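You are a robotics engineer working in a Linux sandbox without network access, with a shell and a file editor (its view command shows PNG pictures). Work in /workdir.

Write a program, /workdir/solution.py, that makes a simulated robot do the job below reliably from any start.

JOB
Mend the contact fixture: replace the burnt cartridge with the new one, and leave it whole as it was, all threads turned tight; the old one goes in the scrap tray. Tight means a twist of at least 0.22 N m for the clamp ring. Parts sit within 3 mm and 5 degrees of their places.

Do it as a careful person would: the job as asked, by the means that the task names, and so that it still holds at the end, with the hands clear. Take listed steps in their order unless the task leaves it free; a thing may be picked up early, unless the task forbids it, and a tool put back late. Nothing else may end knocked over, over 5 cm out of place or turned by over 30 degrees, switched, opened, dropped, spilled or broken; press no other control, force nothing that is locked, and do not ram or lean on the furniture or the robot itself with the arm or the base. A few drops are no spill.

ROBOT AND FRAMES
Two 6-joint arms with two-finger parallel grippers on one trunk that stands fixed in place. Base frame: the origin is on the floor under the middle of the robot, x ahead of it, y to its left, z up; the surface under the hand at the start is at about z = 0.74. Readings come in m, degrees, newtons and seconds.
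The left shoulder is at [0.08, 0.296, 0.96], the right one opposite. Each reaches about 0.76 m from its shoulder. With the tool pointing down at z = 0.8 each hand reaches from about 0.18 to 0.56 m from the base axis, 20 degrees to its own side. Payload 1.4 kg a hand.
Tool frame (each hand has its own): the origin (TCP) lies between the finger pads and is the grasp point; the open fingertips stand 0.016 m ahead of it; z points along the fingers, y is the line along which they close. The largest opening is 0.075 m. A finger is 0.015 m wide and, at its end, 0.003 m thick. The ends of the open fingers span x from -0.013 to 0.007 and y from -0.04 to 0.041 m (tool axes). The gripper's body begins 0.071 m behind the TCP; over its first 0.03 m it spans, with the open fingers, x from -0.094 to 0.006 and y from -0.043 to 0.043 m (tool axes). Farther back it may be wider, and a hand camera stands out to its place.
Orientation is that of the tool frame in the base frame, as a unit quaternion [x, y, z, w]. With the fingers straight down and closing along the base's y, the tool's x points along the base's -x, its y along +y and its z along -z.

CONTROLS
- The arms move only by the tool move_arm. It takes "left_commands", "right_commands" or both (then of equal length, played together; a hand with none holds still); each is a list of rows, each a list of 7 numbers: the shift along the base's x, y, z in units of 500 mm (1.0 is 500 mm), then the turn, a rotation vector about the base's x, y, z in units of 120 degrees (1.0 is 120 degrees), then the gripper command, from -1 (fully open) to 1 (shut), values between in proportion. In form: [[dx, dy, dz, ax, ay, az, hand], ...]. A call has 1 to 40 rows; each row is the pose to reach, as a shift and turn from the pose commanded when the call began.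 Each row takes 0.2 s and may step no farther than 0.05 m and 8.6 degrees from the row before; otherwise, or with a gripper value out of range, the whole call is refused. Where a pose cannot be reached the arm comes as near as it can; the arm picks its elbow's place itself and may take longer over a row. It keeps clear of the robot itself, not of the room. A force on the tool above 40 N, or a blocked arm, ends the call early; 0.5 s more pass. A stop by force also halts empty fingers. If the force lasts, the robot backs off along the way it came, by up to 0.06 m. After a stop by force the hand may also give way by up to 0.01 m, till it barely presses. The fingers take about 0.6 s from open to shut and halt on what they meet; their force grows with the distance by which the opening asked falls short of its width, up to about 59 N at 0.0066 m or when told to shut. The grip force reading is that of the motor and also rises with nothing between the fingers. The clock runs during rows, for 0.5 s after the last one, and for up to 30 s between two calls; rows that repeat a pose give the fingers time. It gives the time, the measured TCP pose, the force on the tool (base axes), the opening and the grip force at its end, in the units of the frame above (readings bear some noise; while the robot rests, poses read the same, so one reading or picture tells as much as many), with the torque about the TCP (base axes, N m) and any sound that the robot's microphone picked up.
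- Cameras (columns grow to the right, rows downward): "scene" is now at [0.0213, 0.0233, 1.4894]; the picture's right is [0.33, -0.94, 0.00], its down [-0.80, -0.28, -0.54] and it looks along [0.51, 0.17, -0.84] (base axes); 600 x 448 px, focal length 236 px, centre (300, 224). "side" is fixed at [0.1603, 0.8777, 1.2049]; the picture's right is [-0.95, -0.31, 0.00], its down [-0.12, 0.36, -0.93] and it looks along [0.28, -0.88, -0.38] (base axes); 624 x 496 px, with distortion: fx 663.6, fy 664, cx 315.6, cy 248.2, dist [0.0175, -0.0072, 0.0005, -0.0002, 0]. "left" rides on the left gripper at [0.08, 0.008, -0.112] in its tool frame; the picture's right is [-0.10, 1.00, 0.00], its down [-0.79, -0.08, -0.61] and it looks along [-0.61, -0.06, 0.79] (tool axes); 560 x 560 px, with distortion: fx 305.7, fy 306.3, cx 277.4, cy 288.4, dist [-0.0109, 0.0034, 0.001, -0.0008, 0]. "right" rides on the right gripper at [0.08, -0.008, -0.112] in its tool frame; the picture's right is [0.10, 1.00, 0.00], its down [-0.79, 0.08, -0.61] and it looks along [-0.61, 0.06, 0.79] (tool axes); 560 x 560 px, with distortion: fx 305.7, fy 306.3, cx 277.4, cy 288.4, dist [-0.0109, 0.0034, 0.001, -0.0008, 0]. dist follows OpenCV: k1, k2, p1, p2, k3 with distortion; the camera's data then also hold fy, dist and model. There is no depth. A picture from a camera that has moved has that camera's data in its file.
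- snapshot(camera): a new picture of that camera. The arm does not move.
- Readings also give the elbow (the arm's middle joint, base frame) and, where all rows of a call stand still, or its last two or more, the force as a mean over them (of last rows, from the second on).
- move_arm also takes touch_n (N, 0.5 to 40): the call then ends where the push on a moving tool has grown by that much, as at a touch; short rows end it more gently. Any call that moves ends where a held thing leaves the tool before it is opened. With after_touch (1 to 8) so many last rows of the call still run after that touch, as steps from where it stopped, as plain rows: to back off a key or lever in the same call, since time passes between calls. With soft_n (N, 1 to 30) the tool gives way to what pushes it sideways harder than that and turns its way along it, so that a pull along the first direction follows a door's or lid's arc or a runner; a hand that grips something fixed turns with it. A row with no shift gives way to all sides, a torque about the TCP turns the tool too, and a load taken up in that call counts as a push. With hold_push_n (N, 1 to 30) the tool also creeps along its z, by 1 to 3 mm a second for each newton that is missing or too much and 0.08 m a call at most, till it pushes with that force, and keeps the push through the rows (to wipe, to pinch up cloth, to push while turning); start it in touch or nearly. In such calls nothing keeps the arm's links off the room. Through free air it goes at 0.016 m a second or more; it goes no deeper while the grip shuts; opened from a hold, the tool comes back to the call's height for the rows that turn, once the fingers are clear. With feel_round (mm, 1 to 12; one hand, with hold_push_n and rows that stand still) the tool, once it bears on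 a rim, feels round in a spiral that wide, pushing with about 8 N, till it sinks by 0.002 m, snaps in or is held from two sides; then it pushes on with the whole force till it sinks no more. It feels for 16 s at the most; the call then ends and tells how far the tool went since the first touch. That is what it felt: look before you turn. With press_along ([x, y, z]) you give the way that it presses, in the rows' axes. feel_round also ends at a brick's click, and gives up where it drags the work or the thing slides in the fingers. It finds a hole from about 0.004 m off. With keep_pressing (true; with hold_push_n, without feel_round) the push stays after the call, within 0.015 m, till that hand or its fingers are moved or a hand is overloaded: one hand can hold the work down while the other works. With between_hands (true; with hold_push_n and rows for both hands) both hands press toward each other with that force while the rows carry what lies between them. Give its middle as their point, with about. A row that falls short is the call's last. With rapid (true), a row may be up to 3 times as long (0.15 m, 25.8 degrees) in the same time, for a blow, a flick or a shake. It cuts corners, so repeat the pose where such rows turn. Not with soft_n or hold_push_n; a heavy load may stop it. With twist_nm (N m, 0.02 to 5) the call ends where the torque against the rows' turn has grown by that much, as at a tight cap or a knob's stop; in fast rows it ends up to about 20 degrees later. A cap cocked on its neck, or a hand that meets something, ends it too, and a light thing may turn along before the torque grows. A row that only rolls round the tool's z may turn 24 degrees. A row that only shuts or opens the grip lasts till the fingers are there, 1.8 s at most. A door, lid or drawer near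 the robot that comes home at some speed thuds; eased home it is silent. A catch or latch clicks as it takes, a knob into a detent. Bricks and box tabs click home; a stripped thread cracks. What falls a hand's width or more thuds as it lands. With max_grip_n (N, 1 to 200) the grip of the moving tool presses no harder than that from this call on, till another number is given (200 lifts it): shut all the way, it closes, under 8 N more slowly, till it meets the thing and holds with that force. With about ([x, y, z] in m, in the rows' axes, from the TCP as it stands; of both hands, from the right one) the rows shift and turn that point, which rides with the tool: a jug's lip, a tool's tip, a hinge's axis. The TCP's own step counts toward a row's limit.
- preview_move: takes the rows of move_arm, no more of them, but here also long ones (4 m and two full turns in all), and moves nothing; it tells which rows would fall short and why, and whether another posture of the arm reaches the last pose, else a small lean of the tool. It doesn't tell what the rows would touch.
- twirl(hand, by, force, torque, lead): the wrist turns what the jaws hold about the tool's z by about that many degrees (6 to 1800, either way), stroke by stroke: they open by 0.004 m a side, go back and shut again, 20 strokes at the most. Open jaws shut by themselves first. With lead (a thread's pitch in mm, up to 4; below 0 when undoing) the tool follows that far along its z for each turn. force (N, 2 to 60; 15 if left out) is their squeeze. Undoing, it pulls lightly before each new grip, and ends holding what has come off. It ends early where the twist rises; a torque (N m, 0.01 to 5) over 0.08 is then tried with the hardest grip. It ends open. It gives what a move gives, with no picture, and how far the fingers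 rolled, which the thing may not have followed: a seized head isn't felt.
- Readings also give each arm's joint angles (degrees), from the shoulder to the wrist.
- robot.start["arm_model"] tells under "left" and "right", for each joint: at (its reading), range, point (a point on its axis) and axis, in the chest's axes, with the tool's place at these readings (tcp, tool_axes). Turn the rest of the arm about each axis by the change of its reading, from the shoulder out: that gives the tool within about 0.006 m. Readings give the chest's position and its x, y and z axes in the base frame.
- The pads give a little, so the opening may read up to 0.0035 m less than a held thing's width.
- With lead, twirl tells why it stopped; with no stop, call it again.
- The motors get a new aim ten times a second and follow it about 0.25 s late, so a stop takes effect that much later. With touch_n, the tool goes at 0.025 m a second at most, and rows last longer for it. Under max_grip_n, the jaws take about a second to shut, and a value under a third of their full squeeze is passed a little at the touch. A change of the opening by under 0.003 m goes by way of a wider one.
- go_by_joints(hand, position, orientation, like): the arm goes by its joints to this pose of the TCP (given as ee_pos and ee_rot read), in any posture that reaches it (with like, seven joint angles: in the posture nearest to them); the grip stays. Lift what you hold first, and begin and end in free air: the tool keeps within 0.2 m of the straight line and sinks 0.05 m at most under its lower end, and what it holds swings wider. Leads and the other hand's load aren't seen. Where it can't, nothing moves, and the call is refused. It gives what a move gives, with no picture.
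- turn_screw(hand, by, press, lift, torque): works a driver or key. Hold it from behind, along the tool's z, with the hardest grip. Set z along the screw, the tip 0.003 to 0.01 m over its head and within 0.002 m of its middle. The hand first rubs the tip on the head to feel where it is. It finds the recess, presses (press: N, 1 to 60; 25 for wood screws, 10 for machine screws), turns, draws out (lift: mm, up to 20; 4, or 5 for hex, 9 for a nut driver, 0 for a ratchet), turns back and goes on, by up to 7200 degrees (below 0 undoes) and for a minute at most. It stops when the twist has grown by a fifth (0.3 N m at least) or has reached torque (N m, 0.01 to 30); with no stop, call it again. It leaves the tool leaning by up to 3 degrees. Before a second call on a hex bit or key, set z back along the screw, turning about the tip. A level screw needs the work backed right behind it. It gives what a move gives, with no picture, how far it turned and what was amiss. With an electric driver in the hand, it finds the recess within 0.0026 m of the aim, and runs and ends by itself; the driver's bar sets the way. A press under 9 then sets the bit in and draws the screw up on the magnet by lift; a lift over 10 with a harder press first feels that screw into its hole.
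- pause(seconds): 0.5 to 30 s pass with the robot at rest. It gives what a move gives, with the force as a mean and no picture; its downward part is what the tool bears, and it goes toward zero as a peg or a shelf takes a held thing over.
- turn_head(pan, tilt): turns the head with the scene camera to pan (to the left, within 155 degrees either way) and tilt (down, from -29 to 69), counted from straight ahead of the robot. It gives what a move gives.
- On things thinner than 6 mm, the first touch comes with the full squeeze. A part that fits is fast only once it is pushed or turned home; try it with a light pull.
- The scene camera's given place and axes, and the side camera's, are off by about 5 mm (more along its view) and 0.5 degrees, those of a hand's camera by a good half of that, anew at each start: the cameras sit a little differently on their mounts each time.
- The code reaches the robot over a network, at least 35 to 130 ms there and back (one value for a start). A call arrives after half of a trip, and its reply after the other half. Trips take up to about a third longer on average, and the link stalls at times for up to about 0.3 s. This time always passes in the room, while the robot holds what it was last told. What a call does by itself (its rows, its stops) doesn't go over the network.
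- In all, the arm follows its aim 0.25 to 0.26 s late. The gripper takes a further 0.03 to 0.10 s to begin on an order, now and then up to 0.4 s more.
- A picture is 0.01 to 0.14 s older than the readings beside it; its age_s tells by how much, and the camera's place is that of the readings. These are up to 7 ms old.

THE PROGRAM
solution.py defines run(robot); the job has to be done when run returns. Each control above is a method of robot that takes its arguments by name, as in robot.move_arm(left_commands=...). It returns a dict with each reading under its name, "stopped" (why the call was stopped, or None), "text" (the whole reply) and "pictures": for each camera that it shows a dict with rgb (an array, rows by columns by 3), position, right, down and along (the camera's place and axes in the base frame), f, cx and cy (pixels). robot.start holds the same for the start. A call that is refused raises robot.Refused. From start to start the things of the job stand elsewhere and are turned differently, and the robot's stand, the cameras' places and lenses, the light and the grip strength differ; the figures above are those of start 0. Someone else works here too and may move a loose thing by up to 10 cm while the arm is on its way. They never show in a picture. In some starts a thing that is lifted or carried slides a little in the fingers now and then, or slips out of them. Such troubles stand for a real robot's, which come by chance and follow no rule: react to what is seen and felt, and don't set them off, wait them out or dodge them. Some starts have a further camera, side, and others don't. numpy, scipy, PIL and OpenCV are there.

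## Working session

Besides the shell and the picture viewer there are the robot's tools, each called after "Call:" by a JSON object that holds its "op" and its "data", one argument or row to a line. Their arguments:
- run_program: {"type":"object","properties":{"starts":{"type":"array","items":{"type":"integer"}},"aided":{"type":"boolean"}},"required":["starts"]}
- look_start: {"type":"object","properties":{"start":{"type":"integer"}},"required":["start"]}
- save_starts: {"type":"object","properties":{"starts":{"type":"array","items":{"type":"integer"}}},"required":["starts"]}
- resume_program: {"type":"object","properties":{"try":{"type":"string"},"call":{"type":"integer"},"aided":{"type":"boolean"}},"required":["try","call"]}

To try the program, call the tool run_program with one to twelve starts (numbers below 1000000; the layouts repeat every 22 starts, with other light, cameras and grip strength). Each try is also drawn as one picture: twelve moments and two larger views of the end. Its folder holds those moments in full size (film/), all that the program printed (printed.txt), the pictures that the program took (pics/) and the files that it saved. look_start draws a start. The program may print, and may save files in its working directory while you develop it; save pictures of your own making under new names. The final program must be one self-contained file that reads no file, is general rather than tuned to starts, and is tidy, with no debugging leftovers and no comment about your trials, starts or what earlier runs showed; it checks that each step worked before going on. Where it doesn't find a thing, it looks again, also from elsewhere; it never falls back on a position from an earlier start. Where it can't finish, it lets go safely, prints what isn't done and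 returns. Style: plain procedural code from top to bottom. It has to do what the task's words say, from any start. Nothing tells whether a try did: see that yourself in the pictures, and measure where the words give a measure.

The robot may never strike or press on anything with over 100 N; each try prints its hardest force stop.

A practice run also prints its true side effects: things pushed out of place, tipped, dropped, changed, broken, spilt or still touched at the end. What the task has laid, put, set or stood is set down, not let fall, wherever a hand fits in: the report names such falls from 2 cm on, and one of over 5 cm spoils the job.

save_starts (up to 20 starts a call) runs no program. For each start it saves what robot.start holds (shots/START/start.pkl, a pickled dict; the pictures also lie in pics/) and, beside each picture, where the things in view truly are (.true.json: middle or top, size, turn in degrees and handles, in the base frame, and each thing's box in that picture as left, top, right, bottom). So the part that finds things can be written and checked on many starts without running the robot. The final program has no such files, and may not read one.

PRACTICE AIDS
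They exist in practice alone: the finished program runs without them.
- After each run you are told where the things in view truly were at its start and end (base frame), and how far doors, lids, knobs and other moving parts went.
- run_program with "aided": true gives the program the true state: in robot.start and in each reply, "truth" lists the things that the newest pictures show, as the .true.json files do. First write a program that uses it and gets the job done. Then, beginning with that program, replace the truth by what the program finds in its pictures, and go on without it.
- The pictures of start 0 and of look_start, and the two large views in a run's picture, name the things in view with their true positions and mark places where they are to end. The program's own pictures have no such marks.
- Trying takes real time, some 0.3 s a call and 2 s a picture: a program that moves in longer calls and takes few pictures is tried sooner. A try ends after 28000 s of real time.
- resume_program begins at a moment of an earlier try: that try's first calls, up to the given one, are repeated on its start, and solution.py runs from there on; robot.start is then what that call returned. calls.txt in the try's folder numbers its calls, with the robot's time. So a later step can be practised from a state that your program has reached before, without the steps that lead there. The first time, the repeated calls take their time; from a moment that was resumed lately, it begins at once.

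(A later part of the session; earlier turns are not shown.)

View /workdir/v/a.png

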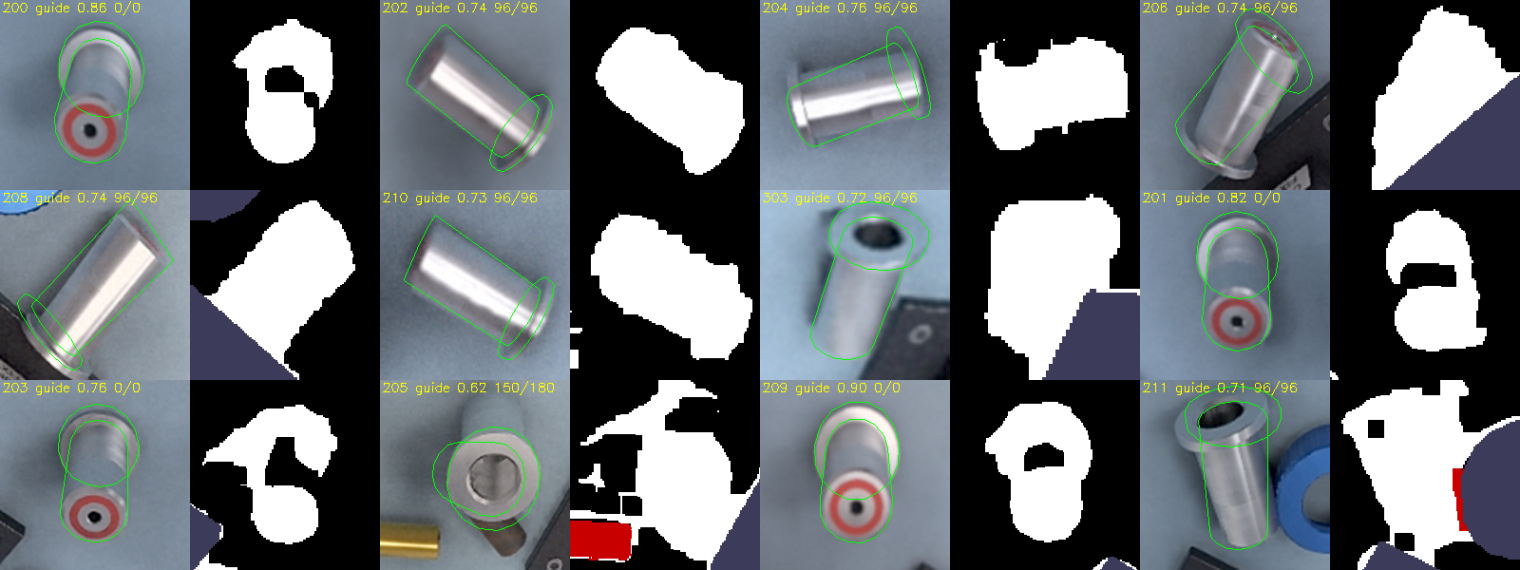

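```bash
cd /workdir; ls; wc -l src/*.py
```

```text
dev
old1
pics
runs
shots
solution.py
src
src_v1
start0
v
  128 src/a_base.py
  180 src/b_arm.py
  228 src/c_see.py
  324 src/d_parts.py
  156 src/e_move.py
  578 src/f_job.py
 1594 total
```

```bash
cd /workdir; cat src/a_base.py src/b_arm.py
```

```text
import types

import cv2
import numpy as np
from scipy.ndimage import map_coordinates
from scipy.spatial.transform import Rotation

UP = np.array([0.0, 0.0, 1.0])
JOINTS = [0, 1, 3, 4, 5, 6]
BENCH = 0.74

S = types.SimpleNamespace()


class Trouble(Exception):
    """A step cannot be finished."""


class Mishap(Trouble):
    """A step went wrong in a way that another try may mend."""


# ---------------------------------------------------------------- poses and cameras

def pose(position, rotation=np.eye(3)):
    T = np.eye(4)
    T[:3, :3], T[:3, 3] = rotation, position
    return T


def turn(vector):
    """The rotation matrix of a rotation vector in radians."""
    return cv2.Rodrigues(np.asarray(vector, float))[0]


def turn_vector(R):
    return Rotation.from_matrix(R).as_rotvec()


def inverse(T):
    return pose(-T[:3, :3].T @ T[:3, 3], T[:3, :3].T)


def apply(T, points):
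    return points @ T[:3, :3].T + T[:3, 3]


def nudged(T, step):
    """T shifted by step[:3] and turned in place by step[3:]."""
    return pose(T[:3, 3] + step[:3], turn(step[3:6]) @ T[:3, :3])


def step_between(A, B):
    return np.r_[B[:3, 3] - A[:3, 3], turn_vector(B[:3, :3] @ A[:3, :3].T)]


def shifted(T, shift):
    return pose(T[:3, 3] + shift, T[:3, :3])


def about(point, vector):
    """The motion that turns by a rotation vector about a point."""
    R = turn(vector)
    return pose(point - R @ point, R)


def unit(v):
    return v / np.linalg.norm(v, axis=-1, keepdims=True)


def level(yaw):
    return np.array([np.cos(np.radians(yaw)), np.sin(np.radians(yaw)), 0.0])


def bearing(v):
    return np.degrees(np.arctan2(v[1], v[0]))


def apart(a, b):
    """The distance in plan."""
    return np.linalg.norm((a - b)[..., :2], axis=-1)


def tilt(T):
    return np.degrees(np.arccos(np.clip(T[2, 2], -1, 1)))


def over(point, height):
    """The point at this height above the bench."""
    return np.array([point[0], point[1], BENCH + height])


def tool_pose(position, yaw, lean):
    """Fingers down, leaning forward by lean degrees toward the heading yaw."""
    R = turn(UP * np.radians(yaw)) @ turn([0, -np.radians(lean), 0]) @ np.diag([-1.0, 1, -1])
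    return pose(position, R)


def camera_pose(picture):
    axes = np.array([picture["right"], picture["down"], picture["along"]]).T
    return pose(picture["position"], Rotation.from_matrix(axes).as_matrix())


def lens(picture):
    K = np.array([[picture["f"], 0, picture["cx"]], [0, picture.get("fy", picture["f"]), picture["cy"]], [0, 0, 1.0]])
    return K, np.array(picture.get("dist", np.zeros(5)), float)


def project(picture, camera, points):
    K, (k1, k2, p1, p2, k3) = lens(picture)
    P = (points - camera[:3, 3]) @ camera[:3, :3]
    depth = np.maximum(P[..., 2], 1e-3)
    x, y = np.clip(P[..., 0] / depth, -2, 2), np.clip(P[..., 1] / depth, -2, 2)
    r = x * x + y * y
    return np.stack([K[0, 0] * (x * k + 2 * p1 * x * y + p2 * (r + 2 * x * x)) + K[0, 2],
                     K[1, 1] * (y * k + p1 * (r + 2 * y * y) + 2 * p2 * x * y) + K[1, 2]], -1)


def rays(picture, camera, pixels):
    flat = cv2.undistortPoints(np.asarray(pixels, float).reshape(-1, 1, 2), *lens(picture))[:, 0]
    return unit(np.c_[flat, np.ones(len(flat))]) @ camera[:3, :3].T


def at_height(picture, camera, pixels, z):
    """Where the rays through the pixels meet the level z."""
    d = rays(picture, camera, pixels)
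    return camera[:3, 3] + d * ((z - camera[2, 3]) / np.minimum(d[:, 2], -1e-3))[:, None]


# ---------------------------------------------------------------- the arms

def read_pose(arm):
    return pose(S.now[arm.name + "_ee_pos"], Rotation.from_quat(S.now[arm.name + "_ee_rot"]).as_matrix())


def read_joints(arm):
    return np.radians(S.now[arm.name + "_joint angles"])[JOINTS]


def opening(arm):
    return S.now[arm.name + "_gripper_width"]


def slipped(arm):
    return arm.held is not None and opening(arm) < min(arm.held.width, arm.held.height) - 0.005


def new_arm(name):
    model, picture = S.now["arm_model"][name], S.robot.start["pictures"][name]
    chest = pose(S.now["chest position"], np.array(S.now["chest axes"]).T)
    arm = types.SimpleNamespace(name=name, side=1 if name == "left" else -1, grip=-1.0, held=None, sightings=[],
                                errors=np.zeros(9), play=np.zeros(6), sag=np.zeros(6), white=None)
    arm.axes = unit(np.array(model["axis"])[JOINTS]) @ chest[:3, :3].T
    arm.points = apply(chest, np.array(model["point"])[JOINTS])
    arm.rest, arm.limits = np.radians(model["at"])[JOINTS], np.radians(model["range"])[JOINTS]
    arm.rest_pose = chest @ pose(model["tcp"], Rotation.from_matrix(np.array(model["tool_axes"]).T).as_matrix())
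    arm.aim = arm.reading = arm.pose = read_pose(arm)
    arm.mount = arm.given_mount = inverse(arm.aim) @ camera_pose(picture)
    return arm


def other(arm):
    return S.left if arm is S.right else S.right


def outward(arm, point):
    """The heading from the shoulder to a point."""
    return bearing(point - arm.points[0])


def forward(arm, q):
    """The tool's pose at these joint angles, and its Jacobian."""
    T, axes, points = np.eye(4), [], []
    for axis, point, angle in zip(arm.axes, arm.points, q - arm.rest):
        axes.append(T[:3, :3] @ axis)
        points.append(apply(T, point))
        T = T @ about(point, axis * angle)
    T = T @ arm.rest_pose
    return T, np.vstack([np.cross(axes, T[:3, 3] - np.array(points)).T, np.array(axes).T])


def joints_for(arm, T):
    """The joint angles for a pose, and whether they reach it."""
    q = np.array([np.radians(outward(arm, T[:3, 3])) * arm.axes[0][2], 0.6, 1.4, 0.8, np.pi / 2, 0])
    for _ in range(30):
        at, J = forward(arm, q)
        miss = step_between(at, T)
        if np.abs(miss).max() < 2e-5:
            return q, True
        step = np.linalg.solve(J.T @ J + 1e-5 * np.eye(6), J.T @ miss)
        q = np.clip(q + step * min(1, 0.4 / np.abs(step).max()), *arm.limits.T)
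    return q, False


def strain(arm, T):
    """How hard a pose is for the arm: 0 with the elbow well bent, endless where it is out of reach."""
    q, reached = joints_for(arm, T)
    elbow = np.degrees(q[2])
    return max(65 - elbow, 0) if reached and elbow > 35 and np.abs(q[:, None] - arm.limits).min() > 0.1 else np.inf


def distortion(arm, q, errors):
    """The motion from the tool's pose as read to its true pose."""
    return pose(errors[6:]) @ forward(arm, q + errors[:6])[0] @ inverse(forward(arm, q)[0])


def note_reading(arm, reading):
    """Keeps the true poses of the tool and of what it holds up to date."""
    arm.reading = reading
    arm.pose = nudged(distortion(arm, read_joints(arm), arm.errors) @ reading, arm.play)
    if arm.held:
        arm.held.place = arm.pose @ arm.in_hand


def aim_for(arm, T):
    """The pose to command so that the tool truly gets to T."""
    T = nudged(T, -arm.play)
    q = joints_for(arm, shifted(T, -arm.errors[6:]))[0] - arm.errors[:6]
    return nudged(inverse(distortion(arm, q, arm.errors)) @ T, arm.sag)


def learn_errors(arm, truth):
    """Fits the joints' offsets to all sightings; what is left of the newest is the joints' play."""
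    q = read_joints(arm)
    unlike = [sighting for sighting in arm.sightings if np.abs(sighting[0] - q).max() > 0.06]
    arm.sightings = unlike[-24:] + [(q, arm.reading, truth)]
    weights = 1 / np.array([0.0015] * 3 + [0.005] * 3)
    prior = 1 / np.array([0.035] * 6 + [0.015, 0.015, 0.008])
    for _ in range(2):
        rows, misses = [np.diag(prior)], [-arm.errors * prior]
        for angles, read, seen in arm.sightings:
            rows.append(np.c_[forward(arm, angles + arm.errors[:6])[1], np.eye(6)[:, :3]] * weights[:, None])
            misses.append(step_between(distortion(arm, angles, arm.errors) @ read, seen) * weights)
        arm.errors = arm.errors + np.linalg.lstsq(np.vstack(rows), np.concatenate(misses), rcond=None)[0]
    arm.play = step_between(distortion(arm, q, arm.errors) @ arm.reading, truth)
    note_reading(arm, arm.reading)


def eased(count):
    share = np.arange(1, count + 1) / count
    return share - 0.3 * np.sin(2 * np.pi * share) / (2 * np.pi)


def between(A, B, stride=0.025, swing=6.0):
    """Poses from A (left out) to B, eased at both ends."""
    step = step_between(A, B)
    rows = 1.3 * max(np.linalg.norm(step[:3]) / stride, np.degrees(np.linalg.norm(step[3:])) / swing, 0.1)
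    return [nudged(A, step * share) for share in eased(int(np.ceil(rows)))]


def shaken(arm, aim):
    """Poses that swing each joint less and less about its place, which frees it from its friction."""
    q, reached = joints_for(arm, aim)
    if not reached:
        return [aim]
    back = inverse(forward(arm, q)[0])
    swing = np.radians([0.5, 0.5, 0.6, 0.7, 0.7, 0.7])
    shares = [1, -0.88, 0.77, -0.67, 0.58, -0.5, 0.42, -0.34, 0.25, -0.15]
    return [forward(arm, q + swing * share)[0] @ back @ aim for share in shares] + [aim]


def send(arm, aims, **options):
    """One call through commanded poses; gives why it was stopped, if it was."""
    steps = [step_between(arm.aim, aim) for aim in aims]
    rows = [[*map(float, s[:3] / 0.5), *map(float, np.degrees(s[3:]) / 120), arm.grip] for s in steps]
    dev_rows(arm, rows)  #D
    try:
        reply = S.robot.move_arm(**{arm.name + "_commands": rows}, **options)
    except S.robot.Refused as refusal:
        raise Mishap(f"a move was refused ({refusal})") from refusal
    S.now.update(reply)
    for each in (S.left, S.right):
        note_reading(each, read_pose(each))
    arm.aim = arm.reading if reply["stopped"] else aims[-1]
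    dev_sent(arm, aims, options, reply)  #D
    return reply["stopped"]


def play(arm, aims, **options):
    """Takes the tool through commanded poses, and minds that nothing stops it or slips away."""
    for first in range(0, len(aims), 40):
        stopped = send(arm, aims[first:first + 40], **options)
        if slipped(arm):
            raise Mishap(f"the {arm.held.name} slipped out of the fingers")
        if stopped:
            raise Mishap(f"the {arm.name} arm was {stopped}")


def move(arm, *goals, stride=0.025, settle=False):
    """Takes the tool through true poses."""
    aims = [arm.aim]
    for goal in goals:
        aims += between(aims[-1], aim_for(arm, goal), stride)
    play(arm, aims[1:] + (shaken(arm, aims[-1]) if settle else []))
    if settle:
        arm.sag += 0.6 * (np.clip(step_between(arm.reading, arm.aim), -0.012, 0.012) - arm.sag)


def set_jaws(arm, width, force=200):
    """Opens or shuts the fingers, and waits till they are there or press on something."""
    arm.grip = float(np.clip(1 - 2 * width / 0.075, -1, 1))
    for _ in range(5):
        stopped = send(arm, [arm.aim] * 2, max_grip_n=force)
        pressing = opening(arm) > width and S.now[arm.name + "_grip_force"] > 0.7 * min(force, 45)
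        dev_log("  jaws", st(arm)) if not (pressing or abs(opening(arm) - width) < 0.004) else None  #D
        if not stopped and (pressing or abs(opening(arm) - width) < 0.004):
            return
```

```bash
cd /workdir; cat src/c_see.py
```

```text
# ---------------------------------------------------------------- fitting outlines to pictures

def segment(a, b, count, bright):
    """Points on a straight edge, with its direction and the way toward its brighter side."""
    a, b = np.array(a, float), np.array(b, float)
    share = (np.arange(count)[:, None] + 0.5) / count
    return np.stack([a + (b - a) * share, np.tile(unit(b - a), (count, 1)), np.tile(bright, (count, 1))], 1)


def circle(centre, radius, count, brighter=1):
    angle = np.arange(count) * 2 * np.pi / count
    out = np.c_[np.cos(angle), np.sin(angle), 0 * angle]
    return np.stack([centre + radius * out, np.cross(UP, out), out * brighter], 1)


def placed(T, edges):
    return np.stack([apply(T, edges[:, 0]), edges[:, 1] @ T[:3, :3].T, edges[:, 2] @ T[:3, :3].T], 1)


def in_picture(picture, camera, edges):
    """The edge points' pixels and their normals there."""
    pixels = project(picture, camera, edges[:, 0])
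    along = project(picture, camera, edges[:, 0] + 1e-4 * edges[:, 1]) - pixels
    across = project(picture, camera, edges[:, 0] + 1e-4 * edges[:, 2]) - pixels
    normals = np.c_[-along[:, 1], along[:, 0]] / (np.linalg.norm(along, axis=1, keepdims=True) + 1e-12)
    return pixels, normals * np.sign((normals * across).sum(1, keepdims=True))


def sample(image, pixels):
    return map_coordinates(image, [pixels[..., 1], pixels[..., 0]], order=1, mode="nearest")


def find_edges(image, pixels, normals, reach):
    """Where along each normal a grey image rises most or a colour image changes most, and by how much."""
    offsets = np.arange(-reach - 1, reach + 1.01, 0.5)
    at = pixels[:, None] + normals[:, None] * offsets[:, None]
    profile = np.stack([sample(layer, at) for layer in np.moveaxis(np.atleast_3d(image), 2, 0)], -1)
    slope = profile[:, 2:] - profile[:, :-2]
    slope = slope[..., 0] if image.ndim == 2 else np.linalg.norm(slope, axis=2)
    best, row = np.argmax(slope[:, 1:-1], 1) + 1, np.arange(len(pixels))
    before, peak, after = slope[row, best - 1], slope[row, best], slope[row, best + 1]
    fine = np.clip(0.5 * (before - after) / np.minimum(before - 2 * peak + after, -1e-6), -1, 1)
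    return pixels + normals * (offsets[best + 1] + 0.5 * fine)[:, None], peak * ((peak >= before) & (peak >= after))


def best_shifts(image, pixels, normals, reach, cap, count=1, blur=2.0):
    """The shifts in the picture that lay an outline best on the image's edges."""
    soft = cv2.GaussianBlur(image, (0, 0), blur)
    gx, gy = cv2.Sobel(soft, -1, 1, 0) / 8, cv2.Sobel(soft, -1, 0, 1) / 8
    steps = np.arange(-reach, reach + 1, 2)
    shifts = np.stack(np.meshgrid(steps, steps), -1).reshape(-1, 2)
    at = np.round(pixels + shifts[:, None]).astype(int)
    x, y = np.clip(at[..., 0], 0, image.shape[1] - 1), np.clip(at[..., 1], 0, image.shape[0] - 1)
    score = np.clip(gx[y, x] * normals[:, 0] + gy[y, x] * normals[:, 1], -cap, cap).sum(1)
    best = []
    for _ in range(count):
        best.append(shifts[score.argmax()])
        score[np.abs(shifts - best[-1]).max(1) < 8] = -np.inf
    return best


def refine(misses, softness):
    """The step that makes the misses least. Outliers are discounted, but not the last six, which hold the guess."""
    step = np.zeros(6)
    base = misses(step)
    slopes = np.array([(misses(1e-5 * e) - base) / 1e-5 for e in np.eye(6)]).T
    for round_number in range(8):
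        weights = 1 / np.sqrt(1 + ((base + slopes @ step) / (softness * (3 if round_number < 2 else 1))) ** 2)
        weights[-6:] = 1
        step = np.linalg.lstsq(slopes * weights[:, None], -base * weights, rcond=None)[0]
    return step


# ---------------------------------------------------------------- views from the hands

def gripper_hulls(arm, width=None):
    """Convex pieces of a gripper in its tool frame: two for each finger, then its body and its camera."""
    half, hulls = (width or opening(arm)) / 2, []
    tip = [(0.007, 0, 0.014), (0.007, 0.002, 0.014), (0.0076, 0.005, -0.008), (-0.0085, 0, 0.013), (-0.02, 0, -0.005)]
    root = [(0.0076, 0, -0.01), (0.0076, 0.005, -0.01), (0.0076, 0.027, -0.062), (0.0076, 0, -0.07), (-0.093, 0, -0.06), (-0.02, 0, -0.005)]
    for side in (1, -1):
        hulls += [np.array([(x, side * (half + y), z) for x, y, z in corners]) for corners in (tip, root)]
    box = np.array([(x, y, z) for x in (-1, 1) for y in (-1, 1) for z in (-1, 1)])
    return hulls + [box * [0.05, 0.055, 0.025] + [-0.044, 0, -0.096], box * 0.013 + apply(arm.given_mount, -0.013 * UP)]


def gripper_mask(view):
    """The pixels that a gripper hides, with the picture's border."""
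    arm, picture = view.arm, view.picture
    mask = np.zeros(view.rgb.shape[:2], np.uint8)
    own = [apply(arm.pose, hull) for hull in gripper_hulls(arm)[:4]]
    for hull in own + [apply(other(arm).pose, hull) for hull in gripper_hulls(other(arm))]:
        if apply(inverse(view.camera), hull)[:, 2].min() > 0.02:
            cv2.fillConvexPoly(mask, cv2.convexHull(np.round(project(picture, view.camera, hull)).astype(np.int32)), 1)
    mask[int(project(picture, arm.mount, np.array([0.007, 0, -0.058]))[1]):] = 1
    mask[[0, -1]] = mask[:, [0, -1]] = 1
    return cv2.dilate(mask, np.ones((7, 7), np.uint8)).astype(np.float32)


def new_view(arm):
    reply = S.robot.snapshot(camera=arm.name)
    dev_snapped(reply)  #D
    picture = reply["pictures"][arm.name]
    note_reading(arm, camera_pose(picture) @ inverse(arm.given_mount))
    view = types.SimpleNamespace(arm=arm, picture=picture, camera=arm.pose @ arm.mount, sure=False)
    view.rgb = cv2.GaussianBlur(picture["rgb"].astype(np.float32), (0, 0), 0.6)
    view.mask = gripper_mask(view)
    return view


def behind_cylinder(points, eye, T, radius, low, high):
    """Which points a cylinder about the z axis of T hides from the eye."""
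    P, E = apply(inverse(T), points), apply(inverse(T), eye)
    d = E - P
    a, b, c = (d[:, :2] ** 2).sum(1) + 1e-12, (d[:, :2] * P[:, :2]).sum(1), (P[:, :2] ** 2).sum(1) - radius ** 2
    root = np.sqrt(np.maximum(b * b - a * c, 0))
    ends = (np.array([[low], [high]]) - P[:, 2]) / np.where(np.abs(d[:, 2]) < 1e-9, 1e-9, d[:, 2])
    entry = np.maximum(np.maximum((-b - root) / a, ends.min(0)), 0)
    return entry < np.minimum(np.minimum((-b + root) / a, ends.max(0)), 1)


def in_sight(view, camera, points, without=None):
    """Which points nothing known hides."""
    seen = sample(view.mask, project(view.picture, camera, points)) < 0.1
    cylinders = [(S.fix, 0.0175, 0.033, 0.0493)] + ([(S.fix, 0.026, 0.007, 0.033)] if without else [])
    for part in S.parts:
        if part is not without and part.place is not None:
            cylinders += [(part.place, radius + 0.001, low, high) for radius, low, high in part.solids]
    for cylinder in cylinders:
        seen &= ~behind_cylinder(points, camera[:3, 3], *cylinder)
    return seen


def finger_edges(width):
    edges = []
    for side in (1, -1):
        def y(beyond):
            return side * (width / 2 + beyond)
        edges += [segment((0.0071, y(0.0006), 0.0132), (0.0071, y(0.002), 0.0132), 4, (0, 0, 1)),
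                  segment((0.0071, y(0.00174), 0.014), (0.0076, y(0.00424), -0.002), 10, (0, side, 0)),
                  segment((0.0076, y(0.00718), -0.016), (0.0076, y(0.01552), -0.036), 12, (0, side, 0)),
                  segment((-0.0085, y(-0.00046), 0.010), (-0.0337, y(0.00067), -0.02), 12, (0, -side, 0))]
    return np.vstack(edges)


def fit_mount(view):
    """Where the camera truly sits on the gripper, from the outline of the open fingers, and how well that fits."""
    picture, given = view.picture, view.arm.given_mount
    image, edges = 40 * np.log(view.rgb.mean(2) + 15), finger_edges(opening(view.arm))
    shift = best_shifts(image, *in_picture(picture, given, edges), 22, 2.0)[0]
    mount = shifted(given, -given[:3, :2] @ shift * 0.13 / picture["f"])
    for reach in (8, 5, 3, 2):
        pixels, normals = in_picture(picture, mount, edges)
        found, steep = find_edges(image, pixels, normals, reach)

        def misses(step):
            off = ((project(picture, nudged(mount, step), edges[:, 0]) - found) * normals).sum(1)
            return np.r_[off[steep > 5], step_between(given, nudged(mount, step)) * 100]
        step = refine(misses, reach / 4)
        share = (np.abs(misses(step)[:-6]) < 0.8).sum() / len(edges)
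        mount = nudged(mount, step)
    return mount, share


def fixture_edges(view, camera, with_marks):
    """The edge points of the fixture's plate, screws and label that the camera sees."""
    eye, edges = apply(inverse(S.fix), camera[:3, 3]), []
    for sign in (1, -1):
        x, z = (0.0376, 0) if sign * eye[0] > 0.038 else (0.03787, 0.007)
        edges.append(segment((sign * x, -0.045, z), (sign * x, 0.045, z), 30, (sign, 0, 0)))
        y, z = (0.04764, 0) if sign * eye[1] > 0.048 else (0.04782, 0.007)
        edges.append(segment((-0.035, sign * y, z), (0.035, sign * y, z), 24, (0, sign, 0)))
    if with_marks:
        edges += [circle(np.array([x, y, 0.0089]), 0.004, 12, -1) for x in (-0.027, 0.027) for y in (-0.037, 0.037)]
    low = np.vstack(edges)
    way = low[:, 0] + (eye - low[:, 0]) * np.linspace(0.01, 0.4, 40)[:, None, None]
    edges = [low[~((np.abs(way[..., :2]) < 0.0235).all(2) & (way[..., 2] < 0.034)).any(0)]]
    if with_marks and eye[0] < -0.06:
        x, y, z0, z1 = -0.02208, 0.01925, 0.01303, 0.02811
        edges += [segment((x, -0.018, z0), (x, 0.018, z0), 12, (0, 0, 1)), segment((x, -0.018, z1), (x, 0.018, z1), 12, (0, 0, -1)),
                  segment((x, y, 0.015), (x, y, 0.026), 5, (0, -1, 0)), segment((x, -y, 0.015), (x, -y, 0.026), 5, (0, 1, 0))]
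    edges = placed(S.fix, np.vstack(edges))
    return edges[in_sight(view, camera, edges[:, 0])]


def fit_fixture(view, rough):
    """The camera's pose by the fixture's outline, with the number and the share of the edge points that fit."""
    picture, image, guess = view.picture, view.rgb.mean(2), view.camera
    weights = np.repeat([40, 15] if rough else [200, 80], 3)
    edges, best = fixture_edges(view, guess, False), (guess, 0, 0)
    if len(edges) < 25:
        return best
    pixels, normals = in_picture(picture, guess, edges)
    for shift in best_shifts(np.log(image + 10), pixels, normals, 60 if rough else 16, 0.1, 3, 2.5):
        before, after = rays(picture, guess, [pixels.mean(0), pixels.mean(0) + shift])
        fit = nudged(guess, np.r_[0, 0, 0, np.cross(after, before)])
        for window in (9, 7, 5, 3, 2, 1.5)[0 if rough else 2:]:
            edges = fixture_edges(view, fit, window <= 5)
            at, across = in_picture(picture, fit, edges)
            found, steep = find_edges(image, at, across, window)

            def misses(step):
                off = ((project(picture, nudged(fit, step), edges[:, 0]) - found) * across).sum(1)
                return np.r_[off[steep > 3], step_between(guess, nudged(fit, step)) * weights]
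            step = refine(misses, window / 5)
            count = (np.abs(misses(step)[:-6]) < 0.7).sum()
            fit = nudged(fit, step)
        if count > best[1]:
            best = fit, count, count / len(edges)
        if best[2] > 0.85:
            break
    return best


def look(arm):
    """A new view. Where the fixture shows in it, that tells where the hand truly is."""
    view = new_view(arm)
    camera, count, share = fit_fixture(view, len(arm.sightings) < 3)
    dev_look(view, camera, count, share)  #D
    view.sure = count >= 80 and share > 0.72
    if view.sure:
        view.camera = camera
        learn_errors(arm, camera @ inverse(arm.mount))
        view.mask = gripper_mask(view)
    dev_keep(view)  #D
    return view
```

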